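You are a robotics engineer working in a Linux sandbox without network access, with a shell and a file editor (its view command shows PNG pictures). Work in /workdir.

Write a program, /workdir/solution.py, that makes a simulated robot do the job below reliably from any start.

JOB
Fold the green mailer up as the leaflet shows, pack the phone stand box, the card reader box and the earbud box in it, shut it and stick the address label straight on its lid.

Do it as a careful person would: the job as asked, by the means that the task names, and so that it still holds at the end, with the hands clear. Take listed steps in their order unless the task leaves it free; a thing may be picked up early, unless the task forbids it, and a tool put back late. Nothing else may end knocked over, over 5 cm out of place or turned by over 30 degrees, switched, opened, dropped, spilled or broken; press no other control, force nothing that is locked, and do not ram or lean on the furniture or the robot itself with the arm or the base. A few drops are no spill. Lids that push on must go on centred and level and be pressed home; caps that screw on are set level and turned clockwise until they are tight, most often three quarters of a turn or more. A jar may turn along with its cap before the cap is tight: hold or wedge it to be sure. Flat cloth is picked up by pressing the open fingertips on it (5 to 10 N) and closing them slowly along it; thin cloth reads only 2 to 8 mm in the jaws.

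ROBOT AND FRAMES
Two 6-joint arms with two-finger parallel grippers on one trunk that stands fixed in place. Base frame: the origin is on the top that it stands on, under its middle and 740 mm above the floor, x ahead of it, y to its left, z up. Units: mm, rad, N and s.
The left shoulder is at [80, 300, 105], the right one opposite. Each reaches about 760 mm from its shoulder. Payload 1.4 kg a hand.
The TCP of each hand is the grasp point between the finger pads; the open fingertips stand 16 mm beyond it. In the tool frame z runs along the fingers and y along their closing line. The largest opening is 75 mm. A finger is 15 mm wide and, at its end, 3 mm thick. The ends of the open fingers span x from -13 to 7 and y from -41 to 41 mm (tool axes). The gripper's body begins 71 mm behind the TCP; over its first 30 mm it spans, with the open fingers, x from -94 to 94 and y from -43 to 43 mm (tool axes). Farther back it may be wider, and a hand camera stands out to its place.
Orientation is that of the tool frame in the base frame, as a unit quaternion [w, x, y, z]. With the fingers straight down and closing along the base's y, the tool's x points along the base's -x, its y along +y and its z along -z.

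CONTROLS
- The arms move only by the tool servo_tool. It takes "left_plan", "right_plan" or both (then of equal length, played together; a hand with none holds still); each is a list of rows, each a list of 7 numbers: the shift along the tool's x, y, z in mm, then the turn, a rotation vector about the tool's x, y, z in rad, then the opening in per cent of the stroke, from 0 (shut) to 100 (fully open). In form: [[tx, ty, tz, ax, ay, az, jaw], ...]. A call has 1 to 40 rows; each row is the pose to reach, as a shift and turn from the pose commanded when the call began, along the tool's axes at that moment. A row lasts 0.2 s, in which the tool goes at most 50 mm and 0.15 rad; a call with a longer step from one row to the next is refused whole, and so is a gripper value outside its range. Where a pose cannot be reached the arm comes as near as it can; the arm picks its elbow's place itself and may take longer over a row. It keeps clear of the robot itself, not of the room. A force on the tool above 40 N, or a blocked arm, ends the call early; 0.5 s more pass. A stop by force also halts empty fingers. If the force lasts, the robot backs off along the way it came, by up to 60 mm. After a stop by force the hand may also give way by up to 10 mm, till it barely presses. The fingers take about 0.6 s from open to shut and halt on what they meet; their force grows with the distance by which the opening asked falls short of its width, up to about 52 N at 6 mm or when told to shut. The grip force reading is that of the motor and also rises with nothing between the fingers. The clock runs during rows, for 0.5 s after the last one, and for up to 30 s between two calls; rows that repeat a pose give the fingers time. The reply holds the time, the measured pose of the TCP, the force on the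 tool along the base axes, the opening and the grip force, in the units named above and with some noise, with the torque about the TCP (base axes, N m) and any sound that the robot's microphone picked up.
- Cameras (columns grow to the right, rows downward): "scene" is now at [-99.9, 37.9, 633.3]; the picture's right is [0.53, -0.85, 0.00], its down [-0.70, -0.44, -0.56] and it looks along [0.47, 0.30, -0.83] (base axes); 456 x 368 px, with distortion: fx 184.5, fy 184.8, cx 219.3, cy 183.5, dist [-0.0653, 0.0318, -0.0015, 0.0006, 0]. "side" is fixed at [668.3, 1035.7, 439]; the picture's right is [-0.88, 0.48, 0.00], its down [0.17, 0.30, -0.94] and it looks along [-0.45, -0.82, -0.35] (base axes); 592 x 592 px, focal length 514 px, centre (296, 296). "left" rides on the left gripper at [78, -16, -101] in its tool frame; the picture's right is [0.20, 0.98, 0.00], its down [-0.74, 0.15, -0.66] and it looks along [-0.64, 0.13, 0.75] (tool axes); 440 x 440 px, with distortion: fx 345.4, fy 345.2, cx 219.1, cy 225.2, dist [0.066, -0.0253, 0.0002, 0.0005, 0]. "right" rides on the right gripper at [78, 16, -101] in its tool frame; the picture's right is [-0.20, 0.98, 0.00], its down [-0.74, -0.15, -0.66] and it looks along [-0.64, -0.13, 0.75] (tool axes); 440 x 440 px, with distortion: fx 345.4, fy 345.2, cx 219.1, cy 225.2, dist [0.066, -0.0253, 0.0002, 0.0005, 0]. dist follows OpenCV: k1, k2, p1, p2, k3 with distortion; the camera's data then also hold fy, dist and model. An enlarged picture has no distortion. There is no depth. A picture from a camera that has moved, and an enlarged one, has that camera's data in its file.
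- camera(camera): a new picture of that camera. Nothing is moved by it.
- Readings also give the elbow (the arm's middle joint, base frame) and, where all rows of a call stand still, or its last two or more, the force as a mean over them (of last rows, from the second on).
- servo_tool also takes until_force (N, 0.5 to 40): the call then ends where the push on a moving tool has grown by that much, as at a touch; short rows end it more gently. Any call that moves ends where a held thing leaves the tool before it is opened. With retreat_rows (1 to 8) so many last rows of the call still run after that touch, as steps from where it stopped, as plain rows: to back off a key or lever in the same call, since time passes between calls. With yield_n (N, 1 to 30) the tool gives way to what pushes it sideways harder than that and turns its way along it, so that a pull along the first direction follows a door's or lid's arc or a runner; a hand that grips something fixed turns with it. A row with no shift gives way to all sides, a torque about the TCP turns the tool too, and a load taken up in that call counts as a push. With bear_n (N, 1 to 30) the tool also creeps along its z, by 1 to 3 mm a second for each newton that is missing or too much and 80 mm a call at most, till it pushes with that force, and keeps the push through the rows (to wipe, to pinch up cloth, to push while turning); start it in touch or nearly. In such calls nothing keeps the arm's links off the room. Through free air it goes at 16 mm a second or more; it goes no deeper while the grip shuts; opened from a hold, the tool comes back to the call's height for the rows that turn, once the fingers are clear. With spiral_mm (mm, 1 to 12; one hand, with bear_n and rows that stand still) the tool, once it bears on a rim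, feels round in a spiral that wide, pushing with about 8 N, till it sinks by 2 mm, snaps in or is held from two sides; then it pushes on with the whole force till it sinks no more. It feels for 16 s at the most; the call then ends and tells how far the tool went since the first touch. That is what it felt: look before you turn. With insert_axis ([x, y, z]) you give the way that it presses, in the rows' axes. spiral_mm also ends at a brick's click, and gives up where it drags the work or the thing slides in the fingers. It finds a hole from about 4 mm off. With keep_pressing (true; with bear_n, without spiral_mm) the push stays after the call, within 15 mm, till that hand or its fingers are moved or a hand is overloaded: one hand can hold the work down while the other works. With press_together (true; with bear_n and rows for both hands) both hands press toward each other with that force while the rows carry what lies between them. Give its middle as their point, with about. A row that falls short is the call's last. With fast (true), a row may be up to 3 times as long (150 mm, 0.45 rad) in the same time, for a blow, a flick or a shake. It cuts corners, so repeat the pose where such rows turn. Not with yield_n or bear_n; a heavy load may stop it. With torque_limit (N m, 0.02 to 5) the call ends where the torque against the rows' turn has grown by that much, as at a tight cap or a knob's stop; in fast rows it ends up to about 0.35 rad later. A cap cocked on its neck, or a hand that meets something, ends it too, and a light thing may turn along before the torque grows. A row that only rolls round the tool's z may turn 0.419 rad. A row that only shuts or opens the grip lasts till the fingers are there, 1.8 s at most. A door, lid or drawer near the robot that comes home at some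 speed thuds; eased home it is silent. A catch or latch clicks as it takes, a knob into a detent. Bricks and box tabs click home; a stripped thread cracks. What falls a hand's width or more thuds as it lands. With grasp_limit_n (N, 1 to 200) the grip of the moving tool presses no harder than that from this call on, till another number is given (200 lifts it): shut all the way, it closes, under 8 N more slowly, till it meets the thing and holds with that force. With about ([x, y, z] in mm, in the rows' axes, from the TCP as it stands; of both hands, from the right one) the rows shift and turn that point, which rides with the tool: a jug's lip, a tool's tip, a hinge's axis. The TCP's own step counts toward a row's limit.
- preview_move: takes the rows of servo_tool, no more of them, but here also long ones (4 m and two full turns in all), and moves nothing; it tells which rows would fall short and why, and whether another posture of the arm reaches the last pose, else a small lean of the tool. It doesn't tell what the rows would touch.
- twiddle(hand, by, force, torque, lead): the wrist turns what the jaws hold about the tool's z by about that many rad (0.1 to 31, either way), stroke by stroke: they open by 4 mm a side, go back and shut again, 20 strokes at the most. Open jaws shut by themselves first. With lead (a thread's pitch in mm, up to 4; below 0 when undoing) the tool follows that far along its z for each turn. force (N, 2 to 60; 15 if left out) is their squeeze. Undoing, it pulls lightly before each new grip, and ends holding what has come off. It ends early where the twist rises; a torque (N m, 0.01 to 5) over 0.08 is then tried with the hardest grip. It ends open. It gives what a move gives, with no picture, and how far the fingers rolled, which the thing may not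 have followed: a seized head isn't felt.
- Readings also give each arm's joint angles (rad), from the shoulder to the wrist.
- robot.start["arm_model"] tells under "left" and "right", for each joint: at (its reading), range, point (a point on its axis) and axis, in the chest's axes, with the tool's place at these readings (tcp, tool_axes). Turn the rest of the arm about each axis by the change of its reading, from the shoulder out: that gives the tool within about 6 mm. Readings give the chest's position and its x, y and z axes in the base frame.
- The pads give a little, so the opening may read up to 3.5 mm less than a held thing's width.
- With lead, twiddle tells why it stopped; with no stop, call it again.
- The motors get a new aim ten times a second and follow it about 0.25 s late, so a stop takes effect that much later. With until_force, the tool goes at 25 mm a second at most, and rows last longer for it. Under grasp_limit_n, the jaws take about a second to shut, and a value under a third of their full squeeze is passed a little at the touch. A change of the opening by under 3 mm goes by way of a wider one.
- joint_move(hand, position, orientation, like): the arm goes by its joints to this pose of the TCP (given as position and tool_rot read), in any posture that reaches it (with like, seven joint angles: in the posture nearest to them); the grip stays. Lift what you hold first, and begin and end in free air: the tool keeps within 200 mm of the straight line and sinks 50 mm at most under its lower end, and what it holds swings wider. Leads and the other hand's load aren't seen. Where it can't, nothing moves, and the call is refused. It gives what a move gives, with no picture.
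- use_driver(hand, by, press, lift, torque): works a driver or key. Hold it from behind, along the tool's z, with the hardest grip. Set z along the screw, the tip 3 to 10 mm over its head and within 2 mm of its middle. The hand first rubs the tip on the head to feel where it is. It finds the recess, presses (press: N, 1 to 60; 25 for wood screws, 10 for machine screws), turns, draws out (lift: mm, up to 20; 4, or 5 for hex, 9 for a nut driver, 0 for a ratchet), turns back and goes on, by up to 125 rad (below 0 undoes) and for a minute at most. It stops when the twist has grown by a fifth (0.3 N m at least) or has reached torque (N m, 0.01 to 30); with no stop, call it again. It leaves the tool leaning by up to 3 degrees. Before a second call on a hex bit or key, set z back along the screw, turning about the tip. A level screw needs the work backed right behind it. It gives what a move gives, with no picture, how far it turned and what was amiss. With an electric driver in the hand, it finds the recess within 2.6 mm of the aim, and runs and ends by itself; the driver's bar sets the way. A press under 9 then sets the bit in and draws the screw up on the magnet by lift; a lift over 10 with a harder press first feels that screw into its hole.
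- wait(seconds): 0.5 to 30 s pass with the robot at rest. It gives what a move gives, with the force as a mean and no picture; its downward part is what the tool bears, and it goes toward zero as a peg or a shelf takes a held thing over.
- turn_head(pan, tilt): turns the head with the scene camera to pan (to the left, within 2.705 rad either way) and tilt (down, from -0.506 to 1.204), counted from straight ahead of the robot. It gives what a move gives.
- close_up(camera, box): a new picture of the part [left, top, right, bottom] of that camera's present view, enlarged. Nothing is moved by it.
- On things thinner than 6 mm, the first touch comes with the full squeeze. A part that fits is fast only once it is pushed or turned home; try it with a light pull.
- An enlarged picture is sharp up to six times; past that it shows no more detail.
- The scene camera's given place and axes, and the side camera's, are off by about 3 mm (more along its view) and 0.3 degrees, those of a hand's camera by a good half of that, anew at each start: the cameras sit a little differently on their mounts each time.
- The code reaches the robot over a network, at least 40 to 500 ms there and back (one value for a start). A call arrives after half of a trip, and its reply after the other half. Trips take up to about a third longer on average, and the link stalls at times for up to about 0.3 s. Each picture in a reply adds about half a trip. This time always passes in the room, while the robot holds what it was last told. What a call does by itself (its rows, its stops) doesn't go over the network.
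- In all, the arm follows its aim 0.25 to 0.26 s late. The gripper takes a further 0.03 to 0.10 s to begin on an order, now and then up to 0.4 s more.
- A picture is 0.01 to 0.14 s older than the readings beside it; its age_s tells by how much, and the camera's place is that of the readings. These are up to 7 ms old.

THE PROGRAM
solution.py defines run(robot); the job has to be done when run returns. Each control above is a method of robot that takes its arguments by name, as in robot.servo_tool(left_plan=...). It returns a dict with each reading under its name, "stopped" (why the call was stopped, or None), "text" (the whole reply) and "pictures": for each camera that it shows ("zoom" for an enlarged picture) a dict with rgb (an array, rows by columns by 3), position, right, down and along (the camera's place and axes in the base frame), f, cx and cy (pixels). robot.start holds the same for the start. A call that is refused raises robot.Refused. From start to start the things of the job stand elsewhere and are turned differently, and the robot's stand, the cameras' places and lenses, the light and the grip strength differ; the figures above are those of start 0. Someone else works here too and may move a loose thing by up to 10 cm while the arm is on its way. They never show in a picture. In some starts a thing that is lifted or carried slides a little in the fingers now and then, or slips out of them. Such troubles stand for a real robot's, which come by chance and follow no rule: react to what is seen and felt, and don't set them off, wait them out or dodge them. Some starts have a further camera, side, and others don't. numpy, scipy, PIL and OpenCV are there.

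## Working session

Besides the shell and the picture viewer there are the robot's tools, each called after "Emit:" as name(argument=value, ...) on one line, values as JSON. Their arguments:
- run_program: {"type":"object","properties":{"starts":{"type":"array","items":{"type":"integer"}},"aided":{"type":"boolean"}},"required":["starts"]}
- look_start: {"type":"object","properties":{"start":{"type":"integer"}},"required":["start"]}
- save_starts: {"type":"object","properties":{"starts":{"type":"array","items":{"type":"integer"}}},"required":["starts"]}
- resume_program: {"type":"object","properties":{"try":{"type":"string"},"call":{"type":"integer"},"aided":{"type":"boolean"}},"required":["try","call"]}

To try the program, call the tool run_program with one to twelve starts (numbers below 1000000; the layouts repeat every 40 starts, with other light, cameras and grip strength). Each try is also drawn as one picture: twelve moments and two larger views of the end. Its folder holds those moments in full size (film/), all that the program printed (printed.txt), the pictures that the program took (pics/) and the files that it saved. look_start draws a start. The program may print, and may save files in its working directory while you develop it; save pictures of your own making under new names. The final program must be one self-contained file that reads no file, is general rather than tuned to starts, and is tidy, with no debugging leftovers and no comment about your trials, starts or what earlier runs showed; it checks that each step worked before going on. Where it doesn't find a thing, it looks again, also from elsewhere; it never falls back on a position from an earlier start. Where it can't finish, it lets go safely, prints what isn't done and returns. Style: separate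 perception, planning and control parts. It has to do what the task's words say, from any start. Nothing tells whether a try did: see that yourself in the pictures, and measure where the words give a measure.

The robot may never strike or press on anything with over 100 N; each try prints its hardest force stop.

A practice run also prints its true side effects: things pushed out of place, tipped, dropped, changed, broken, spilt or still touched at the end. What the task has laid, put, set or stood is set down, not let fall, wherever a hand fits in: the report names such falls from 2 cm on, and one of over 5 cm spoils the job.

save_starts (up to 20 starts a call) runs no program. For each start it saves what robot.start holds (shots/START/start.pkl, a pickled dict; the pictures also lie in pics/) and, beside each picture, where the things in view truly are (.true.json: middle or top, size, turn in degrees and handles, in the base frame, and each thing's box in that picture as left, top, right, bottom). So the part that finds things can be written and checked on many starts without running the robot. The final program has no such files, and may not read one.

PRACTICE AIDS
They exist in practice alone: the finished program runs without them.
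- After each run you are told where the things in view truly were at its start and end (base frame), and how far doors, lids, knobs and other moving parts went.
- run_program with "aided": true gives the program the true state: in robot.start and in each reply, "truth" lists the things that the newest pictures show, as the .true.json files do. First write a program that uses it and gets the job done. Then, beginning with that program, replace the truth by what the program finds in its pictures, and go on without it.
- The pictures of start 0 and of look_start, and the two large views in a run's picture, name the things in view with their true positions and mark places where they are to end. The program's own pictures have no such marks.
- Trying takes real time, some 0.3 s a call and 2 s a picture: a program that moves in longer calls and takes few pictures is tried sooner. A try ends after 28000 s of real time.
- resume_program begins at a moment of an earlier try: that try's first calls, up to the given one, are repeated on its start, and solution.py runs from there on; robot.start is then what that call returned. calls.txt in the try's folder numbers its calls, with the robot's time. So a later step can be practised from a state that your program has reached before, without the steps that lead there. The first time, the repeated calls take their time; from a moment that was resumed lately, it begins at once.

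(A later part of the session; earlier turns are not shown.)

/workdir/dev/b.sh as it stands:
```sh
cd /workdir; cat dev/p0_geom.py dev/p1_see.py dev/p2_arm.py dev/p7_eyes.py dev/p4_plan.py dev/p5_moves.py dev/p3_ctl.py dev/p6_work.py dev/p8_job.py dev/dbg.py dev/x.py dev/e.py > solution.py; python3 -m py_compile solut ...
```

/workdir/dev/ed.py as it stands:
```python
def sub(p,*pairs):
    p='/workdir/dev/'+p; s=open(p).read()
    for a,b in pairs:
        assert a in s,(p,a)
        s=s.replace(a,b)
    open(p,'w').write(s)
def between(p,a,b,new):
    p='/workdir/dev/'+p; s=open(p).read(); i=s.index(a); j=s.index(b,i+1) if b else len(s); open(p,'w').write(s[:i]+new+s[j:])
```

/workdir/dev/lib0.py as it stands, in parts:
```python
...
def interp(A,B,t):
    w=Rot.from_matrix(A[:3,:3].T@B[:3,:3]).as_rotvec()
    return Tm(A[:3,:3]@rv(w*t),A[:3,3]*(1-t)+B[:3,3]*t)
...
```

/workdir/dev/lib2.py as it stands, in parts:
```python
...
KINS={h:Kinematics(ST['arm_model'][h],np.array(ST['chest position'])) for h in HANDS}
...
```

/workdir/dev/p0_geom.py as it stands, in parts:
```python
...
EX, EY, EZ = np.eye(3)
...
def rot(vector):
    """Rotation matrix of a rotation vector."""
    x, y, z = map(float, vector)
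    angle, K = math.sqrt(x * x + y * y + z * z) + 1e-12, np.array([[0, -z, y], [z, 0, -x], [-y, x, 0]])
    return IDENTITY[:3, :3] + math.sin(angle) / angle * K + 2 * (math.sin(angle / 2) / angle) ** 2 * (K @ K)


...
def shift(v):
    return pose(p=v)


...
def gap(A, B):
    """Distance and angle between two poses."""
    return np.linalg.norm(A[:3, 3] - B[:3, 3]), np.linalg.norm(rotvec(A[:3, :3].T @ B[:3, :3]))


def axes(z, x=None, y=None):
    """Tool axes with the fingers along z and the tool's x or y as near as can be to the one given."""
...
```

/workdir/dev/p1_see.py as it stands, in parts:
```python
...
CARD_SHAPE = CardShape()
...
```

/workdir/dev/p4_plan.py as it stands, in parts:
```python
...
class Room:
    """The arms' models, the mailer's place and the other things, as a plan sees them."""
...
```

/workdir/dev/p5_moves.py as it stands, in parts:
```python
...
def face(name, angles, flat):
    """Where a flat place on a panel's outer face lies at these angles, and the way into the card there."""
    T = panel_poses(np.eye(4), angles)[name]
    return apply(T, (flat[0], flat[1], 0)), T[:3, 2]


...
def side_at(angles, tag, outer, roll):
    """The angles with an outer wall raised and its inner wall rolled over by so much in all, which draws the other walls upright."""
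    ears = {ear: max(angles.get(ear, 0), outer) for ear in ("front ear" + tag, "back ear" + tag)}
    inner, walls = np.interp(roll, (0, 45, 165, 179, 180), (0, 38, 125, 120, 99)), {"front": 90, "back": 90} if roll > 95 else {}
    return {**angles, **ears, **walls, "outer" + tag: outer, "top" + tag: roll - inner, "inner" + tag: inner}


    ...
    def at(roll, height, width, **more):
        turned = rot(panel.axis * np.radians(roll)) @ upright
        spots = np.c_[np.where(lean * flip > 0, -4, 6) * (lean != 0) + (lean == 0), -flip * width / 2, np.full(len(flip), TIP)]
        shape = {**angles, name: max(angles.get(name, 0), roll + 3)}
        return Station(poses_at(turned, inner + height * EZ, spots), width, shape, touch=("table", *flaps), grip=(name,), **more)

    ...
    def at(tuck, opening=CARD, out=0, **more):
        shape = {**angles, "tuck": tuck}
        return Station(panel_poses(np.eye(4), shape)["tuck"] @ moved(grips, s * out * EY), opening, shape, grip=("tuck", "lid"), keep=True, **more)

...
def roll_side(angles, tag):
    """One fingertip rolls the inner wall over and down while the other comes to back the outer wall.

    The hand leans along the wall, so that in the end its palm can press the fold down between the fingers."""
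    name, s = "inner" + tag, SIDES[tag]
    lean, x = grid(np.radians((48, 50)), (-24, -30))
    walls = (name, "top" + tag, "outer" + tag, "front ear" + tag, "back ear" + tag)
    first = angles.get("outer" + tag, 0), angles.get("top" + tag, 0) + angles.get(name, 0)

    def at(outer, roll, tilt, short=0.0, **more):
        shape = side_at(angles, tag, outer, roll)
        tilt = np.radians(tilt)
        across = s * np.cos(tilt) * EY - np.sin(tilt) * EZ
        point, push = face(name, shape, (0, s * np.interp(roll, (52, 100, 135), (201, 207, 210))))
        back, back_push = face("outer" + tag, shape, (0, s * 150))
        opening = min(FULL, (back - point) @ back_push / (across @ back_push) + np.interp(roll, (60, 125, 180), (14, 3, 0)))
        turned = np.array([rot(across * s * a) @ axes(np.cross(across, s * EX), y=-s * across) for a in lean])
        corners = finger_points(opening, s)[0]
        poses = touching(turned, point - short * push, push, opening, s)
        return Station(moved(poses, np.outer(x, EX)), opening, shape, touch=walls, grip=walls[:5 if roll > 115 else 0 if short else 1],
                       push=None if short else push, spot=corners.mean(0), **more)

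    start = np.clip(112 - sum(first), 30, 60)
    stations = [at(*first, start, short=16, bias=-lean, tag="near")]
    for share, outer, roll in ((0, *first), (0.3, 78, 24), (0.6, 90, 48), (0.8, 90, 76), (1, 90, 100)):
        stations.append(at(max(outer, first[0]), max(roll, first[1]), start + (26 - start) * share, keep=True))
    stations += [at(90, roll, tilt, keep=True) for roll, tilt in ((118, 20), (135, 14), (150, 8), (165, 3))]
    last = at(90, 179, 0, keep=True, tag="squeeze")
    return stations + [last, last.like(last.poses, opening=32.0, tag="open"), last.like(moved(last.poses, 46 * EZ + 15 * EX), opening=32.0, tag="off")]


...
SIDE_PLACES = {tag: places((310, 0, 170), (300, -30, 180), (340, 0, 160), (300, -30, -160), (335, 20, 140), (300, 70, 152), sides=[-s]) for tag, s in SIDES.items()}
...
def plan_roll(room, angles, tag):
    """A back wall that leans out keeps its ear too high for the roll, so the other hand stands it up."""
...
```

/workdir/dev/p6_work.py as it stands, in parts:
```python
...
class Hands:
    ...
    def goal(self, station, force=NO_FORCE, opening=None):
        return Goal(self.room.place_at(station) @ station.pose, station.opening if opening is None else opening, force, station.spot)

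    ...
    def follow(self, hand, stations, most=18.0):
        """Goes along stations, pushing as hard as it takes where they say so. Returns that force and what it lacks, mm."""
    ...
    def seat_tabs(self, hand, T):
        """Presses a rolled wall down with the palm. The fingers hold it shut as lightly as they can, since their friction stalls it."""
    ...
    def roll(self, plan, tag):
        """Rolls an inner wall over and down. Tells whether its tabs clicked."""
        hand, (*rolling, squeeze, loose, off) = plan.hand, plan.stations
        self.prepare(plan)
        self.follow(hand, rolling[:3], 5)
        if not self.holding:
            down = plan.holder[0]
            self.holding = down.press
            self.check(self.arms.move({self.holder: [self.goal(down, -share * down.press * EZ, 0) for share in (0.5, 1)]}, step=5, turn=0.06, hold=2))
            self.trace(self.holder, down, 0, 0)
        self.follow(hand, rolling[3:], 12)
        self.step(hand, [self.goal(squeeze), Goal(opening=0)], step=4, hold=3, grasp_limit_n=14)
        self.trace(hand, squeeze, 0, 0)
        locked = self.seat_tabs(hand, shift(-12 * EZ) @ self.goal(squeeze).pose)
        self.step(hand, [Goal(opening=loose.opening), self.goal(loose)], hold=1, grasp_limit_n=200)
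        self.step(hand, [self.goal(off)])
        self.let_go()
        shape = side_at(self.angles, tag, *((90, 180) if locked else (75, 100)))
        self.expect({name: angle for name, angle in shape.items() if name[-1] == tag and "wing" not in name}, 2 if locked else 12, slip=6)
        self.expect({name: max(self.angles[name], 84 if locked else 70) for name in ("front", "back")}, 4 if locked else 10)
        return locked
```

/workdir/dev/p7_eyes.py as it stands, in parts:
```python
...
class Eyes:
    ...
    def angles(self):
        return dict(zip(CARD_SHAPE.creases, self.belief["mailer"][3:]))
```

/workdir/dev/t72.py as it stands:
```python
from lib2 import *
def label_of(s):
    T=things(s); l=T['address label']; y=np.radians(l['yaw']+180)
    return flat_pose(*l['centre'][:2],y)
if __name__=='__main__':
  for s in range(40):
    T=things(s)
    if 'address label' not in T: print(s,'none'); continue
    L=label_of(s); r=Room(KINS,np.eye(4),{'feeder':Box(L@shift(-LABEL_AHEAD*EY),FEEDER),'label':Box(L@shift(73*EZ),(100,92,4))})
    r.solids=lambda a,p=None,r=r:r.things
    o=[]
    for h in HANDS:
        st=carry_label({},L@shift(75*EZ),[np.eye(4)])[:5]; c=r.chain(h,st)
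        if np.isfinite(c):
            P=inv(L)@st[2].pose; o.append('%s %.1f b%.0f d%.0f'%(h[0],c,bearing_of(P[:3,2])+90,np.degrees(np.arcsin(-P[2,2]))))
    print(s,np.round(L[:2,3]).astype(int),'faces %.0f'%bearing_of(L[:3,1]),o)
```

```bash
cd /workdir; cat dev/p8_job.py; cat dev/e.py; cat dev/x.py
```

```text
# ----------------------------------------------------------------------------
# The job, step by step
# ----------------------------------------------------------------------------

SCAN = ((-350, 300), (200, 500), (450, 0), (200, -500), (-350, -300))  # points that the head turns to, to see all round


class Job(Hands):

    def __init__(self, robot):
        arms = Arms(robot)
        super().__init__(arms, Eyes(arms))
        self.loose = ["label", *ITEMS]
        self.home = None  # where the feeder stood, once it has been moved

    def attempt(self, step, *args, tries=5):
        """Runs a step; after trouble it frees the hands, looks again and starts the step anew."""
        self.room.caution = 0
        for self.failures in range(tries):
            try:
                return step(*args)
            except Trouble as trouble:
                print(f"{step.__name__}: {trouble}")
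                self.come_free()
                self.room.caution += 7 * ("would meet" in str(trouble))
                if self.failures == tries - 1:
                    raise
                self.look_round()

    def look(self, hand=None, worked=()):
        """Looks at the mailer from a hand and from the head, and from elsewhere till the creases worked on have been seen."""
        eyes = self.eyes
        if hand:
            eyes.track(eyes.hand_view(hand), worked)
        eyes.track(eyes.head_view(apply(eyes.place, (-50, 0, 40)), 230), [name for name in worked if eyes.doubt(name) > 3.5])
        self.refresh()
        for name in list(worked) * 2:
            if eyes.doubt(name) > 3.5 and self.go_to_see(hand, name):
                eyes.track(eyes.hand_view(hand), [name])
                self.refresh()

    def go_to_see(self, hand, name):
        """Takes a hand's camera to a place nearby from which a panel's edges show."""
        arm, poses = self.arms[hand], panel_poses(self.room.place, self.angles)
        aim = apply(poses[name], (*PANELS[name].outline.mean(0), 0))
        q = lookouts(self.room, self.angles, hand, arm.mount, [aim], (200, 330), self.rng, [self.balls(other(hand))])
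        way = np.linalg.norm(q - arm.true_q, axis=1)
        q, way = q[np.argsort(way)[:15]], np.sort(way)[:15]
        shown = np.array([np.sum(CARD_SHAPE.edges(poses, (T @ arm.mount)[:3, 3])[0] == list(PANELS).index(name)) for T in arm.kin.forward(q)])
        orders = [[(hand, q[i], arm.jaw)] for i in np.argsort(12 * way - np.minimum(shown, 25))[:3] if shown[i] >= 10]
        if orders:
            self.travel(*orders)
        return bool(orders)

    def confirm(self, hand, least):
        """Looks whether some creases have kept at least so many degrees."""
        self.look(hand, list(least))
        for name, angle in least.items():
            if self.angles[name] + self.angles.get("top" + name[-1], 0) * ("inner" in name) < angle:
                raise Trouble(f"the {name} panel did not stay folded")

    def look_round(self):
        self.look()
        view = self.eyes.whole_view()
        self.eyes.ground.add(view)
        for name in self.loose:
            self.eyes.find_box(view, name)
        self.refresh()

    def scan(self, names):
        """Turns the head all round to map the table and to find some things. Gives those that it did not see."""
        for point in SCAN:
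            view = self.eyes.turn_head(point)
            self.eyes.ground.add(view)
            names = [name for name in names if not self.eyes.find_box(view, name)]
        self.room.table, self.room.fixtures = self.eyes.ground.outline(), self.eyes.ground.fixtures()
        if "label" not in self.eyes.belief:
            self.room.fixtures["unseen feeder"] = Box(flat_pose(450, 0, 0), (600, 2000, FEEDER[2]))
        self.refresh()
        return names

    def search(self, names):
        """Scans till some things are found, moving the arms in between, since they hide much of the table."""
        elbows = {hand: [] for hand in HANDS}
        for _ in range(4):
            names = self.scan(names)
            if not names:
                return
            for hand in HANDS:
                elbows[hand].append(self.balls(hand)[-5:-4] + [0, 0, 0, 30])
                self.make_way(hand, elbows[hand])
        raise Trouble(f"the {names[0]} was not found")

    def locate(self, name, hand=None):
        """Finds a thing that should be near where it was: from a hand, else from the head with the arms out of its sight."""
        eyes, point = self.eyes, np.r_[self.eyes.belief[name][:2], SHAPES[name].foot]
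        if not (hand and eyes.find_box(eyes.hand_view(hand), name) or eyes.find_box(eyes.turn_head(point), name)):
            self.refresh()
            for each in HANDS:
                self.make_way(each, [np.c_[np.linspace(point, View(eyes.head).pose[:3, 3], 12), np.linspace(70, 10, 12)]])
            if not eyes.find_box(eyes.whole_view(), name):
                self.search([name])
        self.refresh()

    def survey(self):
        """Finds the things, and learns how each arm errs by looking at the blank from several postures."""
        eyes = self.eyes
        if not (eyes.find_blank(eyes.scene_view(eyes.head)) or any(eyes.find_blank(eyes.turn_head(point)) for point in SCAN)):
            raise Trouble("the mailer was not found")
        view = eyes.scene_view(eyes.head)
        missing = self.scan([name for name in self.loose if not eyes.find_box(view, name)])
        aims = apply(self.room.place, [(x, y, 0) for x in (-90, 0, 80) for y in (-130, 0, 130)])
        for hand in sorted(HANDS, key=lambda h: np.linalg.norm(self.arms[h].tip - aims[4])):
            arm, used = self.arms[hand], []
            self.make_way(other(hand), [np.array([[*aims[4][:2], z, 200] for z in (100, 300)])])
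            for _ in range(8):
                q = lookouts(self.room, {}, hand, arm.mount, aims, (260, 380), self.rng, [self.balls(other(hand))])
                if len(q):
                    fresh = np.min([np.minimum(np.linalg.norm(q - each, axis=1), 1.3) for each in used], 0) if used else 0
                    self.travel(*[[(hand, each, FULL)] for each in q[np.argsort(0.3 * np.linalg.norm(q - arm.true_q, axis=1) - fresh)[:3]]])
                    if eyes.fit(eyes.hand_view(hand), "mailer", rough=len(used) < 3):
                        used.append(arm.true_q)
                    self.refresh()
                if len(used) == 5:
                    break
            print("  calibrated", hand, len(used))
        self.search(missing)

    def fetch(self, name, places):
        """Takes a box to a handy spot clear of the blank at some places; where it cannot be gripped, draws it along a little."""
        plan = plan_transfer(self.room, self.angles, name, parking(self.room, self.eyes.ground, name, places))
        if plan:
            T = self.transfer(plan, name)
            self.eyes.belief.put(name, [*T[:2, 3], yaw_of(T)], [4, 4, 0.08])
        else:
            plan = plan_drag(self.room, self.angles, name)
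            if plan:
                self.drag(plan, name)
        if plan:
            self.locate(name, plan.hand)
        return bool(plan)

    def clear(self, places):
        """Moves the boxes that lie in the way of the blank at some places."""
        for _ in range(3 * len(ITEMS)):
            near = [name for name in ITEMS if name in self.room.things and distance_to_blank(self.room.things[name].corners[:, :2], places).min() < 45]
            near.sort(key=lambda name: not can_grip(self.room, self.angles, name))
            if not any(self.fetch(name, places + WORK_PLACES) for name in near):
                break

    def move_feeder(self, remaining, places=()):
        if self.home is None:
            self.home = self.room.things["feeder"].pose
        for _ in range(8):
            if remaining(self.room.things["feeder"].pose) <= 8:
                return
            plan = self.arranged(places, plan_shove, remaining)
            self.shove(plan)
            self.locate("label", plan.hand)
        raise Trouble("the feeder did not follow")

    def clear_feeder(self, places):
        """Pushes the feeder aside if it stands in the way of the blank at some places."""
        if distance_to_blank(self.room.things["feeder"].corners[:, :2], places).min() < 30:
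            berths = feeder_berths(self.room, self.eyes.ground, places)
            self.move_feeder(lambda place: np.linalg.norm(berths - place[:2, 3], axis=1).min(initial=1e3) - 25)

    def present_feeder(self):
        """Sees that the feeder stands where it stood, or as little turned from that as the hands need."""
        self.locate("label")
        place = self.room.things["feeder"].pose
        home = place if self.home is None else self.home
        if self.home is not None or not can_peel(self.room, place):
            goals = (home @ flat_pose(0, 0, turn) for turn in (0, -0.15, 0.15, -0.3, 0.3))
            goal = next((goal for goal in goals if all(can_peel(self.room, goal @ flat_pose(0, 0, turn)) for turn in (-0.1, 0.1))), home)
            self.move_feeder(lambda place: max(gap(place, goal)[0] - 18, 200 * gap(place, goal)[1] - 12), LID_PLACES)

    def planned(self, plan):
        if plan is None:
            raise Trouble("no way to do it was found")
        return plan

    def arrange(self, places, planner, *args):
        """A plan for a move, or None. Where it cannot be done as the mailer lies, that is first moved, to one of some places if possible."""
        plan, here = planner(self.room, self.angles, *args), self.room.place
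        for place in [place for each in (places, ANY_PLACES) for place in sorted(each, key=lambda place: apart(here, place))] * bool(places):
            if plan:
                break
            room = self.room
            if room.card_clearance(place, self.angles) > 5 and planner(room.at(place), self.angles, *args) and mailer_path(room, self.angles, place):
                self.move_mailer(place, 10)
                plan = planner(self.room, self.angles, *args)
        return plan

    def arranged(self, places, planner, *args):
        return self.planned(self.arrange(places, planner, *args))

    def lift(self, name, wanted):
        """Pinches a flap up till it rests at an angle."""
        plan = self.arranged(FLAT_PLACES * (name != "front"), plan_pinch, name)
        self.pinch(plan, name, wanted)
        self.confirm(plan.hand, {name: wanted - 6})

    def move_mailer(self, goal, tolerance=30):
        for _ in range(8):
            if apart(self.room.place, goal) < tolerance:
                return
            plan = self.planned(plan_slide(self.room, self.angles, self.planned(mailer_path(self.room, self.angles, goal))))
            self.slide(plan)
            self.look(plan.hand)
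        raise Trouble("the mailer did not follow")

    def settle_in(self):
        """Clears the way to where the work is done, and takes the blank there."""
        bare = self.room.without("feeder", *self.loose)
        goals = (place for place in FLAT_PLACES if bare.card_clearance(place, self.angles) > 5)
        path = self.planned(next(filter(None, (mailer_path(bare, self.angles, goal) for goal in goals)), None))
        self.clear(path[::2] + path[-1:] + WORK_PLACES)
        self.clear_feeder(path[-1:] + WORK_PLACES)
        self.move_mailer(path[-1], 15)

    def stand_front(self):
        plan = self.arranged(FLAT_PLACES, plan_bend_front)
        self.bend_front(plan, 15)
        self.confirm(plan.hand, {"front": 76})

    def lift_back(self):
        plan = self.arranged(FLAT_PLACES, plan_crease_back)
        self.crease_back(plan, 14)
        self.confirm(plan.hand, {"back": 25})

    def stand_back(self):
        plan = self.arranged(BACK_PLACES, plan_fold_back)
        self.fold(plan, 15, "back", 86)
        self.confirm(plan.hand, {"back": 74})

    def turn_ear(self, name):
        plan = self.arranged(EAR_PLACES, plan_ear, name)
        self.fold(plan, 10, name, 80)
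        self.confirm(plan.hand, {name: 55})

    def curl(self, tag):
        plan = self.arranged(EAR_PLACES, plan_curl, tag)
        self.fold(plan, 3, "outer" + tag, 50)
        self.confirm(plan.hand, {"outer" + tag: 32})

    def lock_side(self, tag):
        plan = self.arranged(SIDE_PLACES[tag], plan_roll, tag)
        locked = self.roll(plan, tag)
        self.look(plan.hand)
        if not locked:
            raise Trouble("the tabs did not click")

    def turn_wing(self, name):
        plan = self.arranged(WING_PLACES[name[-1]], plan_wing, name)
        self.fold(plan, 18, name, 95)
        self.confirm(plan.hand, {name: 84})

    def pack(self, name):
        """Puts a box in the middle of the mailer, on what lies there."""
        for _ in range(4):
            plan = can_grip(self.room, self.angles, name) and self.arrange(PACK_PLACES, plan_pack, name)
            if plan or not self.fetch(name, WORK_PLACES):
                break
        plan = self.planned(plan or None)
        T = self.transfer(plan, name)
        if not (self.eyes.sees_top(self.eyes.hand_view(plan.hand), name, T) or self.eyes.sees_top(self.eyes.head_view(T[:3, 3], 120), name, T)):
            raise Trouble(f"the {name} is not seen in the mailer")
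        self.loose.remove(name)
        self.eyes.belief.forget(name)
        self.room.filled += ITEMS[name].size[2]
        self.refresh()

    def crease_lid(self):
        plan = self.arranged(LID_PLACES, plan_bend_tuck)
        self.bend_tuck(plan)
        self.confirm(plan.hand, {"tuck": 35})

    def shut_lid(self):
        plan = self.arranged(EAR_PLACES, plan_finish)
        self.tuck_in(plan, 15)
        self.confirm(plan.hand, {"lid": 85})

    def stick_label(self):
        self.locate("label")
        plan = self.planned(plan_label(self.room, self.angles))
        if not self.take_label(plan):
            raise Trouble("the label did not come off")
        self.lay_label(plan)
def main(robot):
    c=(PX if 'PX' in globals() else X).get(robot,1)
    c.do('survey',c.survey)
    c.do('pf',c.lift,'front',45,tries=4)
    c.do('settle',c.settle_in)
    for t in '-+': c.do('pi'+t,c.lift,'inner'+t,20,tries=3)
    c.do('bend',c.stand_front)
    c.do('crease',c.lift_back)
    c.do('back',c.stand_back)
    for n in ('front ear-','back ear-','front ear+','back ear+'): c.do(n,c.turn_ear,n)
    c.do('curl-',c.curl,'-')
    if 'turn-' in c.done and 'roll-' not in c.done and 'PX' not in globals():
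        c.arms.move({h:[Goal(shift(70*EZ)@c.arms[h].aim)] for h in HANDS},step=10)
        c.expect({'back':55,'outer+':11,'inner+':62,'front ear+':57,'back ear+':35,'front':85},3,flat_pose(287,60,np.radians(-30)),slip=2); c.look(); c.obs('roll')
        c.done.remove('curl+')
        for k in range(3):
            if c.angles['back ear+']<68: c.do('again%d'%k,c.turn_ear,'back ear+',tries=2,go_on=True)
    c.snapping=False
    c.do('roll-',c.lock_side,'-',tries=1)
    c.snapping=False
    if c.angles['front ear+']<70: c.do('againf',c.turn_ear,'front ear+',tries=2,go_on=True)
    c.do('curl+',c.curl,'+',tries=2,go_on=True)
    c.snapping=False
    c.do('roll+',c.lock_side,'+',tries=2)
    c.snapping=False
    for t in '+-': c.do('wing'+t,c.turn_wing,'wing'+t,tries=2,go_on=True)
    for n in ITEMS: c.do(n,c.pack,n,tries=2,go_on=True)
    c.do('tb',c.crease_lid,tries=2,go_on=True)
    c.do('present',c.present_feeder)
    c.snapping=110
    c.do('ti',c.shut_lid,tries=1,go_on=True)
    c.do('label',c.stick_label,tries=1)

# ---- dev experiment helper (aided)
import os
TN={'front':'front wall','back':'back wall','lid':'lid','tuck':'tuck flap'}
for t_,s_ in (('+','right'),('-','left')):
    for a_,b_ in (('front ear','front ear'),('back ear','back ear'),('outer','outer wall'),('top','wall top'),('inner','inner wall'),('wing','lid wing')): TN[a_+t_]=s_+' '+b_
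class Proxy:
    clicks=0
    def __init__(s,robot): s.r=robot; s.n=0; s.start=robot.start; s.Refused=robot.Refused; s.tr={}; s.last=[]; s.t=0; s.note(robot.start)
    def note(s,r):
        T=r.get('truth') or []; s.truth=T; s.t=r.get('time_s',s.t)
        for t in T: s.tr[t['name'].replace('green mailer ','')]=t
        s.last=[t['name'].replace('green mailer ','') for t in T]
        if r.get('stopped'): print('  STOP',r['stopped'][:70])
        for l in r.get('text','').splitlines():
            if 'heard' in l or 'sound' in l.lower() or 'click' in l: print('  SOUND',l[:100]); s.clicks+='click' in l
    def __getattr__(s,k):
        def f(**a): s.n+=1; r=getattr(s.r,k)(**a); s.note(r); return r
        return f
def ang(a): return ' '.join('%s=%.0f'%(k.replace('ront ear','e').replace('ack ear','e'),v) for k,v in a.items() if abs(v)>1.5)
def foot(R,tag):
    o,t,i=np.radians(np.cumsum([R.tr[TN[n+tag]]['now'] if TN[n+tag] in R.tr else 0 for n in ('outer','top','inner')]))
    return 103.24+65.07*np.cos(o)+6.8*np.cos(t)+66*np.cos(i), 1.5+65.07*np.sin(o)+6.8*np.sin(t)+66*np.sin(i)
class XE(Eyes):
    TRUE=True; LOG=False
    def truth_angles(s): R=s.robot; return {n:R.tr[t]['now'] for n,t in TN.items() if t in R.last}
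    def track(s,view,worked=()):
        R=s.robot; ta=s.truth_angles(); before=copy.deepcopy(s.belief)
        if 'TW' in globals():
            M=TW.body('floor'); s.expect(TW.angles(),0.7,place=flat_pose(*M[:2,3],yaw_of(M))@shift(TW.P.get('off',(0,0,0)))); s.belief.blur('mailer',[.3,.3,.003],slice(3)); return True
        t=time.time(); ok=Eyes.track(s,view,worked); met=s.belief.met; o=''; A=s.angles
        if 'green mailer' in R.last:
            m=R.tr['green mailer']; o='err %s %.1f t%.0f'%(np.round(s.place[:2,3]-m['centre'][:2]).astype(int),wrap(np.degrees(yaw_of(s.place))-m['yaw'],90),m.get('tilt',0))
        off={n:a for n,a in ta.items() if abs(A[n]-a)>6 and n[:3]!='top'}
        s.k=getattr(s,'k',0)+1; s.off={**{n:a for n,a in getattr(s,'off',{}).items() if n not in ta},**off}
        print('   see%d'%s.k,view.source,ok,'%d/%d'%(met.sum(),len(met)),o,'%.1fs'%(time.time()-t),*['%s=%.0f~%.0f(%.0f)'%(n.replace(' ear','e'),A[n],s.doubt(n),a) for n,a in off.items()])
        v=copy.copy(view); v.eye=None; v.known={}; v.smooth=v.shares=None
        dump((v,before['mailer'],before.spread('mailer'),s.belief['mailer'],ta,ok,R.truth),'v%03d.pkl'%s.k)
        return ok
def fix(c):
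    for d in (c.room.things,c.room.fixtures):
        for v in d.values(): Solid.__init__(v,v.pose,v.outline,v.low,v.high)
    c.room.__dict__.setdefault('filled',0); c.room.caution=0; c.failures=0; return c
def adapt(c):
    c.arms.__dict__.setdefault('clicks',0)
    c.__dict__.setdefault('loose',['label',*ITEMS]); c.__dict__.setdefault('holding',None); c.__dict__.setdefault('done',[]); c.__dict__.setdefault('home',None); c.snapping=False; B=c.eyes.belief; B.__dict__.setdefault('met',np.zeros(0,bool)); B.__dict__.setdefault('sought',np.zeros(0,int))
    if 'slide' in c.done: c.done+=['settle']
class X(Job):
    @staticmethod
    def get(robot,verbose=1):
        P=Proxy(robot)
        if 'arm_model' in robot.start and robot.start.get('time_s',0)<2:
            c=X.__new__(X); A=Arms(P); Hands.__init__(c,A,XE(A)); c.loose=['label',*ITEMS]; c.done=[]; c.home=None; c.snapping=False; c.n=0; c.side=View(robot.start['pictures']['side']) if 'side' in robot.start['pictures'] else None
        else:
            t0=robot.start['time_s']; print('t0',t0)
            for f in sorted(glob.glob('/workdir/runs/*/ck_*.pkl'),key=lambda f:(abs(float(f.split('_')[-1][:-4])-t0)//3,-int(f.split('/')[3][:3])))[:12]:
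                c,P.n,P.tr=undump(f); e=max(np.abs(c.arms[h].q-np.array(robot.start[h+'_joint angles'])[JOINTS]).max() for h in HANDS)
                if e<.02: break
            else: raise Exception('no checkpoint')
            print('resumed',f); adapt(c)
        if 'TW' in globals():
            M=TW.body('floor'); c.eyes.belief.put('mailer',np.r_[M[:2,3],yaw_of(M),np.zeros(len(CARD_SHAPE.creases))],np.full(3+len(CARD_SHAPE.creases),.01)); c.expect(TW.angles(),.7)
            for h in HANDS: c.eyes.belief.put(h,0*Kinematics.SPREAD,Kinematics.SPREAD*.01)
            for n in TW.loose:
                if n in ITEMS and np.linalg.norm(TW.body(n)[:2,3]-M[:2,3])<30: c.room.filled=54; c.loose.remove(n)
                elif n in ITEMS: B=TW.body(n); c.eyes.belief.put(n,[*B[:2,3],yaw_of(B)],[1,1,.01])
            c.eyes.recall(c.eyes.belief); c.refresh(); X.look_round=X.look; c.first=os.environ['FROM']; c.side=None
        fix(c)
        c.robot=c.arms.robot=c.eyes.robot=P; c.verbose=verbose; c.room.__dict__.setdefault('filled',0); c.__dict__.setdefault('loose',['label',*ITEMS]); c.__dict__.setdefault('holding',None); return c
    def do(s,tag,f,*a,tries=4,go_on=False):
        if getattr(s,'first',None) in (tag,None): s.first=None
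        if tag in s.done or s.first: return
        try: s.attempt(f,*a,tries=tries)
        except Trouble:
            if not go_on: raise
            print('FAILED',tag)
        s.done.append(tag); s.obs(tag); P=s.robot; s.arms.wait(0.5)
        s.robot=s.arms.robot=s.eyes.robot=None
        dump((s,P.n,P.tr),'ck_%s_%.1f.pkl'%(tag.replace(' ','_'),P.t)); s.robot=s.arms.robot=s.eyes.robot=P
        M=s.room.place; print('DONE',tag,'call',P.n,'t=%.0f'%P.t,np.round(M[:2,3]),'%.0f'%np.degrees(yaw_of(M)),ang(s.angles))
    def look(s,*h,**k):
        Job.look(s,*h,**k); bad={n:a for n,a in getattr(s.eyes,'off',{}).items() if abs(s.angles[n]-a)>14}; s.eyes.off={}
        if bad and s.FIX: print('FIX',{n:'%.0f>%.0f'%(s.angles[n],a) for n,a in bad.items()}); s.expect(bad,2)
    FIX=True
    def way(s,hand,start,goal,openings,solids,balls,load=None):
        w=Job.way(s,hand,start,goal,openings,solids,balls,load)
        if not w:
            kin=s.arms[hand].kin; f=lambda q,o:'%.0f/%.0f'%(clearance(arm_balls(kin,q[None],o),solids)[0],robot_clearance(kin,arm_balls(kin,q[None],o),balls)[0])
            print('   noway',hand,np.round(np.degrees(start)),f(start,openings[0]),np.round(np.degrees(goal)),f(goal,openings[1]))
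            s.nw=getattr(s,'nw',0)+1; dump((hand,kin,start,goal,openings,solids,balls,load),'noway%d.pkl'%s.nw)
        return w
    def obs(s,tag):
        if 'TW' in globals(): return
        if tag[:4] in ('roll','wing','earb','tb','ti','labe'):
            P=apply(s.room.place,(0,0,60)); s.snap(P,150,tag); v=s.eyes.head_view(P,150); s.save({'rgb':v.rgb},'head'+tag); print('  TRUE',ang(s.eyes.truth_angles()))
    def tell(s,name):
        t=s.robot.tr.get({'label':'address label'}.get(name,name)); b=s.eyes.belief[name] if name in s.eyes.belief else None
        print('  ',name,'believed',None if b is None else np.round(b*[1,1,57.3]),'true',t and (np.round(t['centre']),t.get('yaw'),t.get('tilt')))
    def locate(s,name,*a): s.tell(name); Job.locate(s,name,*a); s.tell(name)
    def snap(s,P,half=100,tag=''):
        if s.side is None: return
        c=s.side; uv=c.project(np.array(P,float)); k=c.f[0]*half/apply(inv(c.pose),P)[2]
        try: r=s.arms.take(s.robot.close_up(camera='side',box=[int(uv[0]-k),int(uv[1]-k),int(uv[0]+k),int(uv[1]+k)]))
        except s.robot.Refused: return
        s.save(r['pictures']['zoom'],tag)
    def cam(s,cam,tag=''): s.save(s.arms.take(s.robot.camera(camera=cam))['pictures'][cam],tag)
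    def save(s,p,tag):
        s.n+=1; cv2.imwrite('s%02d_%s.png'%(s.n,tag.replace(' ','_')),(255*(p['rgb'][:,:,::-1]/255.)**0.7).astype(np.uint8))
    def trace(s,h,st,effort,lag):
        if not s.verbose: return
        if st.tag=='feel': print('  feel %.1f'%lag); return
        if st.pose is None: st.pose=st.poses[0]
        if s.snapping: s.snap(s.arms[h].tip,s.snapping,st.tag or '')
        A=s.arms; R=s.robot; a=A[h]; B=inv(s.room.place); now={n:R.tr[t]['now'] for n,t in TN.items() if t in R.last and (abs(R.tr[t]['now']-s.angles.get(n,0))>2.5 or abs(st.angles.get(n,0)-s.angles.get(n,0))>2.5)}
        m=R.tr.get('green mailer'); err=apply(B@a.pose,st.spot)-apply(st.pose,st.spot)
        print(' ',st.tag or '',np.round(apply(B@a.pose,st.spot)).astype(int),'e',np.round(err).astype(int),'f%.0f l%.1f'%(effort,lag),'w%.1f g%.0f'%(a.opening,a.grip),np.round(B[:3,:3]@a.force).astype(int),'M%s y%.0f t%.0f'%(np.round(apply(B,m['centre'])[:2]).astype(int),wrap(m['yaw']-np.degrees(yaw_of(s.room.place)),90),m.get('tilt',0)) if 'green mailer' in R.last else '',ang(now),*(['Y%.2f z%.2f'%foot(R,'+' if st.pose[1,3]>0 else '-')] if st.tag=='squeeze' else []))
    def planned(s,plan):
        plan=Job.planned(s,plan)
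        f=lambda T:'b%.0f d%.0f'%(bearing_of(T[:3,2]),np.degrees(np.arcsin(-T[2,2])))
        if s.verbose and isinstance(plan,Plan): print('PLAN',plan.hand,'%.1f'%plan.cost,f(plan.stations[0].pose),'->',f(plan.stations[-1].pose),'hold '+str(np.round(apply(plan.holder[-2].pose,(0,0,TIP))[:2]))+f(plan.holder[-2].pose) if plan.holder else '')
        return plan

import sys,traceback
def run(robot):
    out=sys.stdout; sys.stdout=open('log.txt','w',1)
    try: main(robot)
    except Exception as e: traceback.print_exc(limit=-3,file=sys.stdout); print(repr(e)[:100],file=out)
    finally: sys.stdout=out
```

```bash
cd /workdir; cat dev/t75.py; cat dev/paper.py; ls runs/084_start25 | head -30
```

```text
from lib2 import *
from multiprocessing import Pool
A={n:0 for n in CARD_SHAPE.creases}; A.update({'front':86,'back':73,'front ear+':87,'back ear+':87,'front ear-':87,'back ear-':88,'outer-':54,'top-':3,'inner-':23,'inner+':23})
A.update(eval(sys.argv[1]) if len(sys.argv)>1 else {})
def f(y):
    o='%4d '%y
    for x in (260,300,340):
        for yy in (-90,-30,30,90):
            r=Room(KINS,flat_pose(x,yy,np.radians(y)),{})
            if r.card_clearance(r.place,A)<3: o+=' x    '; continue
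            p=plan_roll(r,A,'-'); o+=' %s%4.1f'%(p.hand[0],p.cost) if p else ' -    '
        o+=' |'
    return o
for o in Pool(2).imap(f,range(-180,180,20)):
    if 'l' in o or 'r' in o: print(o,flush=True)
"""paper run: planning only. usage: paper.py start|ckfile [firsttag]"""
from lib2 import *
from t72 import label_of
exec(open('/workdir/dev/e.py').read())
W={'w':2.0}
def send(s,rows,**o):
    for h,e in rows.items():
        a=s.arm[h]; a.q_aim,a.give,a.jaw=e[-1]; a.q=a.q_aim.copy(); a.opening=a.jaw if a.jaw>0.5 else W['w']*W.get(h,0)
    W['t']=W.get('t',0)+0.2*len(e)+1
Arm.regain=lambda s:False; Arms.send=send; Arms.wait=lambda s,t:W.__setitem__('t',W.get('t',0)+t); Arms.settle=lambda *a,**k:None
class PE(Eyes):
    def track(s,*a,**k): return True
    fit=find_box=sees_top=track
    hand_view=head_view=whole_view=turn_head=lambda s,*a:None
    doubt=lambda s,n:0
def wrapw(name,w):
    f=getattr(Hands,name)
    def g(s,plan,*a):
        W['w']=w(s,*a); W[plan.hand]=1; W[other(plan.hand)]=0
        return f(s,plan,*a)
    setattr(Hands,name,g)
_th=Hands.take_hold
def th(s,h,*a): W['w']=2.0; W[h]=1; W[other(h)]=0; return _th(s,h,*a)
Hands.take_hold=th
wrapw('transfer',lambda s,n:ITEMS[n].size[1]); wrapw('pinch',lambda s,*a:50); wrapw('take_label',lambda s:0); wrapw('roll',lambda s,t:9); wrapw('fold',lambda s,*a:0); wrapw('drag',lambda s,*a:0)
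class PX(X):
    def press(s,h,T,f,spot=None): s.step(h,[Goal(T)]); return T
    def trace(s,*a): pass
    def seat_tabs(s,*a): s.let_go(); return True
    def look(s,*a,**k): s.refresh()
    def look_round(s): s.refresh()
    def locate(s,*a): s.refresh()
    def confirm(s,h,least): s.expect({n:max(a+6,s.angles[n]) for n,a in least.items() if 'inner' not in n or a<100})
    def snap(s,*a,**k): pass
    tell=snap
    def slide(s,plan): X.slide(s,plan); P=s.room.place; print('    slid',plan.hand,np.round(P[:2,3]),'%.0f'%np.degrees(yaw_of(P)))
    def fetch(s,n,p):
        a=s.eyes.belief[n]; r=X.fetch(s,n,p); print('    fetch',n[:5],np.round(a[:2]),r,np.round(s.eyes.belief[n][:2])); return r
    def do(s,tag,f,*a,tries=4,go_on=False):
        if tag in s.done or tag=='survey': return
        t=time.time(); s.attempt(f,*a,tries=min(tries,2)); s.done.append(tag); P=s.room.place
        print('DONE',tag,np.round(P[:2,3]),'%.0f'%np.degrees(yaw_of(P)),'cpu %.0f sim %.0f'%(time.time()-t,W.get('t',0)),flush=True)
        s.robot=s.arms.robot=s.eyes.robot=None; dump((s,0,{}),'/tmp/pp/%s_%s.pkl'%(NAME,tag.replace(' ','_')))
        if tag==os.environ.get('LAST'): sys.exit()
    @staticmethod
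    def get(robot,v=0): return robot
def from_ck(f):
    c=undump(f)[0]; adapt(c); fix(c); c.__class__=PX; c.eyes.__class__=PE; c.verbose=int(os.environ.get('V',0)); c.refresh(); return c
if __name__=='__main__':
    os.makedirs('/tmp/pp',exist_ok=True); os.chdir('/tmp/pp'); f=sys.argv[1]; NAME=f.split('/')[-2][-7:] if 'runs' in f else f.split('/')[-1].split('_')[0]
    main(from_ck(f))
calls.txt
ck_again0_1027.1.pkl
ck_againf_1160.7.pkl
ck_curl+_1196.7.pkl
ck_roll-_1122.0.pkl
film
film.png
log.txt
pics
printed.txt
s24_roll.png
s25_headroll.png
s26_roll-.png
s27_headroll-.png
solution.py
v069.pkl
v070.pkl
v071.pkl
v072.pkl
v073.pkl
v074.pkl
v075.pkl
v076.pkl
v077.pkl
v078.pkl
v079.pkl
v080.pkl
v081.pkl
v082.pkl
v083.pkl
```

```bash
cd /workdir/dev; cat > e1.py <<'E'
from ed import *
sub('p5_moves.py',
('''    The hand leans along the wall, so that in the end its palm can press the fold down between the fingers."""''',
'''    An inner wall whose crease has gone soft would not take the outer wall up, so then the fingertip raises that first.
    The hand leans along the wall, so that in the end its palm can press the fold down between the fingers."""'''),
('''    def at(outer, roll, tilt, short=0.0, **more):
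        shape = side_at(angles, tag, outer, roll)
        tilt = np.radians(tilt)
        across = s * np.cos(tilt) * EY - np.sin(tilt) * EZ
        point, push = face(name, shape, (0, s * np.interp(roll, (52, 100, 135), (201, 207, 210))))
''','''    def at(outer, roll, tilt, y=None, short=0.0, **more):
        shape = side_at(angles, tag, max(outer, first[0]), max(roll, first[1]))
        tilt, y = np.radians(tilt), y or np.interp(roll, (52, 100, 135), (201, 207, 210))
        across = s * np.cos(tilt) * EY - np.sin(tilt) * EZ
        point, push = face(name if y > 175 else "outer" + tag, shape, (0, s * y))
'''),
('''        turned = np.array([rot(across * s * a) @ axes(np.cross(across, s * EX), y=-s * across) for a in lean])
''','''        if y < 190:
            opening = np.interp(outer, (30, 90), (8, 30))
        turned = np.array([rot(across * s * a) @ axes(np.cross(across, s * EX), y=-s * across) for a in lean])
'''),
('''grip=walls[:5 if roll > 115 else 0 if short else 1],''','''grip=walls[:5 if roll > 115 else 0 if short else 1 if y > 190 else 3],'''),
('''    start = np.clip(112 - sum(first), 30, 60)
    stations = [at(*first, start, short=16, bias=-lean, tag="near")]
    for share, outer, roll in ((0, *first), (0.3, 78, 24), (0.6, 90, 48), (0.8, 90, 76), (1, 90, 100)):
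        stations.append(at(max(outer, first[0]), max(roll, first[1]), start + (26 - start) * share, keep=True))
    stations += [at(90, roll, tilt, keep=True) for roll, tilt in ((118, 20), (135, 14), (150, 8), (165, 3))]
''','''    if first[1] > 48:
        way = [(outer, 0, 54, 161) for outer in np.linspace(first[0], 91, 4)] + [(90, 0, 50, 180), (90, 80, 40, 195), (90, 100, 26)]
    else:
        tilts = np.interp((0, 0.3, 0.6, 0.8, 1), (0, 1), (np.clip(112 - sum(first), 30, 60), 26))
        way = list(zip((first[0], 78, 90, 90, 90), (0, 24, 48, 76, 100), tilts))
    way += [(90, 118, 20), (90, 135, 14), (90, 150, 8), (90, 165, 3)]
    stations = [at(*way[0], short=16, bias=-lean, tag="near")] + [at(*each, keep=True) for each in way]
'''))
sub('p6_work.py',
('''        self.follow(hand, rolling[:3], 5)
        if not self.holding:''','''        raised = next(i for i, station in enumerate(rolling) if i > 1 and station.angles["outer" + tag] > 75) + 1
        self.follow(hand, rolling[:raised], 5)
        if not self.holding:'''),
('self.follow(hand, rolling[3:], 12)','self.follow(hand, rolling[raised:], 12)'),
('''        locked = self.seat_tabs(hand, shift(-12 * EZ) @ self.goal(squeeze).pose)
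''','''        doubled = 4 < self.arms[hand].opening < 22 and gap(self.arms[hand].pose, self.goal(squeeze).pose)[0] < 25
        locked = doubled and self.seat_tabs(hand, shift(-12 * EZ) @ self.goal(squeeze).pose)
'''),
('''2 if locked else 12, slip=6)''','''2 if locked else 25, slip=6)'''),
('''(90, 180) if locked else (75, 100)''','''(90, 180) if locked else (60, 100)'''))
E
python3 e1.py; grep -h 'squeeze' ../runs/083_start25/log.txt | head -3 | cut -c1-120
cat > t80.py <<'E'
from lib2 import *
A0={n:0 for n in CARD_SHAPE.creases}; A0.update({'front':86,'back':86,'front ear+':87,'back ear+':87,'front ear-':90,'back ear-':90,'outer-':90,'top-':81,'inner-':99})
for o,t,i in ((34,3,63),(55,5,100),(75,10,95),(54,3,23),(45,3,50)):
    A={**A0,'outer+':o,'top+':t,'inner+':i}; r=''
    for P in SIDE_PLACES['+']:
        room=Room(KINS,P,{}); p=plan_roll(room,A,'+'); r+=' %s%4.1f'%(p.hand[0],p.cost) if p else ' -    '
    print(o,i,r)
E
sh b.sh; python3 t80.py
```

```text
  squeeze [-29 -93  39] e [-5  1  4] f0 l0.0 w11.7 g11 [ 0 -2  2] M[0 2] y-0 t0 be+=86 fe-=90 outer-=90 top-=47 inner-=1
  squeeze [-27 -97  24] e [-2  3  1] f14 l200.0 w17.8 g1 [ 0 -3 16] M[0 2] y-0 t0 fe+=56 be+=86 outer+=12 inner+=62 fe-=
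  squeeze [ -27 -100   24] e [-2 -1  0] f14 l5.0 w8.8 g8 [ 3  2 15] M[0 2] y-0 t0 fe+=56 be+=86 outer+=12 inner+=62 fe-=
34 63  r 1.7 -     r 1.5 -     r 0.6 r 0.7
55 100  r 1.6 r 2.3 r 1.5 -     r 0.6 r 0.6
75 95  r 1.6 r 2.3 r 1.5 -     r 0.6 r 0.6
54 23  r 1.8 r 1.9 r 1.7 -     r 0.8 r 0.8
45 50  r 1.6 -     r 1.5 -     r 0.6 r 0.6
```

```bash
cd /workdir; sh dev/b.sh
```

```text
(no output)
```

Emit:
resume_program(try="058_start25", call=501, aided=true)

```text
start 25: the program ran to its end; ended at 1842 s after 464 calls; force stops 0; side effects: none; picture: runs/085_start25/film.png
truly, at the start (base frame, mm): green mailer middle [312.0, 292.0, 2.0], turned 55.0 degrees; phone stand box middle [265.0, -29.0, 9.0], turned -42.0 degrees; green mailer inside top [309.0, 295.0, 3.0], turned 55.0 degrees; card reader box middle [85.0, 73.0, 9.0], turned 162.0 degrees; earbud box middle [311.0, -148.0, 10.0], turned -135.0 degrees; address label middle [118.0, 618.0, 75.0], turned 120.0 degrees; green mailer front wall middle [389.0, 239.0, 2.0], turned to 0.0 degrees (shut 90.0, open 0.0); green mailer right front ear middle [461.0, 344.0, 2.0], turned to -0.0 degrees (shut 90.0, open 0.0); green mailer right outer wall middle [390.0, 404.0, 2.0], turned to 0.0 degrees (shut 90.0, open 0.0); green mailer right wall top middle [411.0, 433.0, 2.0], turned to 0.0 degrees (shut 90.0, open 0.0); green mailer right inner wall middle [431.0, 462.0, 2.0], turned to 0.0 degrees (shut 90.0, open 0.0); green mailer back wall middle [235.0, 346.0, 2.0], turned to -0.0 degrees (shut 90.0, open 0.0); green mailer right back ear middle [309.0, 450.0, 2.0], turned to 0.0 degrees (shut 90.0, open 0.0); green mailer left front ear middle [316.0, 135.0, 2.0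], turned to -0.0 degrees (shut 90.0, open 0.0); green mailer left outer wall middle [235.0, 181.0, 2.0], turned to 0.0 degrees (shut 90.0, open 0.0); green mailer left wall top middle [214.0, 151.0, 2.0], turned to 0.0 degrees (shut 90.0, open 0.0)
truly, at the end (base frame, mm): green mailer middle [300.0, 9.0, 2.0], turned -47.0 degrees; phone stand box middle [293.0, 2.0, 12.0], turned -48.0 degrees; earbud box middle [290.0, 4.0, 47.0], turned -138.0 degrees; address label middle [311.0, -9.0, 68.0], turned -47.0 degrees; green mailer right wall top middle [367.0, -65.0, 67.0], turned to 80.1 degrees (shut 90.0, open 0.0); green mailer lid middle [300.0, 9.0, 66.0], turned to 89.4 degrees (shut 90.0, open 0.0); green mailer right lid wing middle [359.0, -57.0, 42.0], turned to 97.9 degrees (shut 90.0, open 0.0); green mailer right inner wall middle [365.0, -62.0, 36.0], turned to 99.1 degrees (shut 90.0, open 0.0); green mailer right outer wall middle [369.0, -67.0, 34.0], turned to 89.7 degrees (shut 90.0, open 0.0); green mailer right back ear middle [392.0, -42.0, 32.0], turned to 89.6 degrees (shut 90.0, open 0.0); green mailer right front ear middle [342.0, -88.0, 33.0], turned to 89.6 degrees (shut 90.0, open 0.0); green mailer left wall top middle [232.0, 83.0, 67.0], turned to 78.6 degrees (shut 90.0, open 0.0); green mailer tuck flap middle [256.0, -31.0, 36.0], turned to 90.3 degrees (shut 90.0, open 0.0); green mailer back wall middle [344.0, 50.0, 34.0], turned to 91.1 degrees (shut 90.0, open 0.0); green mailer front wall middle [254.0, -33.0, 34.0], turned to 89.3 degrees (shut 90.0, open 0.0); green mailer left front ear middle [207.0, 60.0, 33.0], turned to 89.6 degrees (shut 90.0, open 0.0)
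truly, parts that move: green mailer front wall turns from 90 (shut) to 0 (open) degrees: 0 at the start, 0 to 89.9 on the way, 89.3 at the end; green mailer right front ear turns from 90 (shut) to 0 (open) degrees: -0 at the start, -0 to 138.7 on the way, 89.6 at the end; green mailer right outer wall turns from 90 (shut) to 0 (open) degrees: 0 at the start, 0 to 90.4 on the way, 89.7 at the end; green mailer right wall top turns from 90 (shut) to 0 (open) degrees: 0 at the start, 0 to 81.3 on the way, 80.1 at the end; green mailer right inner wall turns from 90 (shut) to 0 (open) degrees: 0 at the start, 0 to 136 on the way, 99.1 at the end; green mailer back wall turns from 90 (shut) to 0 (open) degrees: -0 at the start, -0 to 91.1 on the way, 91.1 at the end; green mailer right back ear turns from 90 (shut) to 0 (open) degrees: 0 at the start, 0 to 137.6 on the way, 89.6 at the end; green mailer left front ear turns from 90 (shut) to 0 (open) degrees: -0 at the start, -0 to 90 on the way, 89.6 at the end
```

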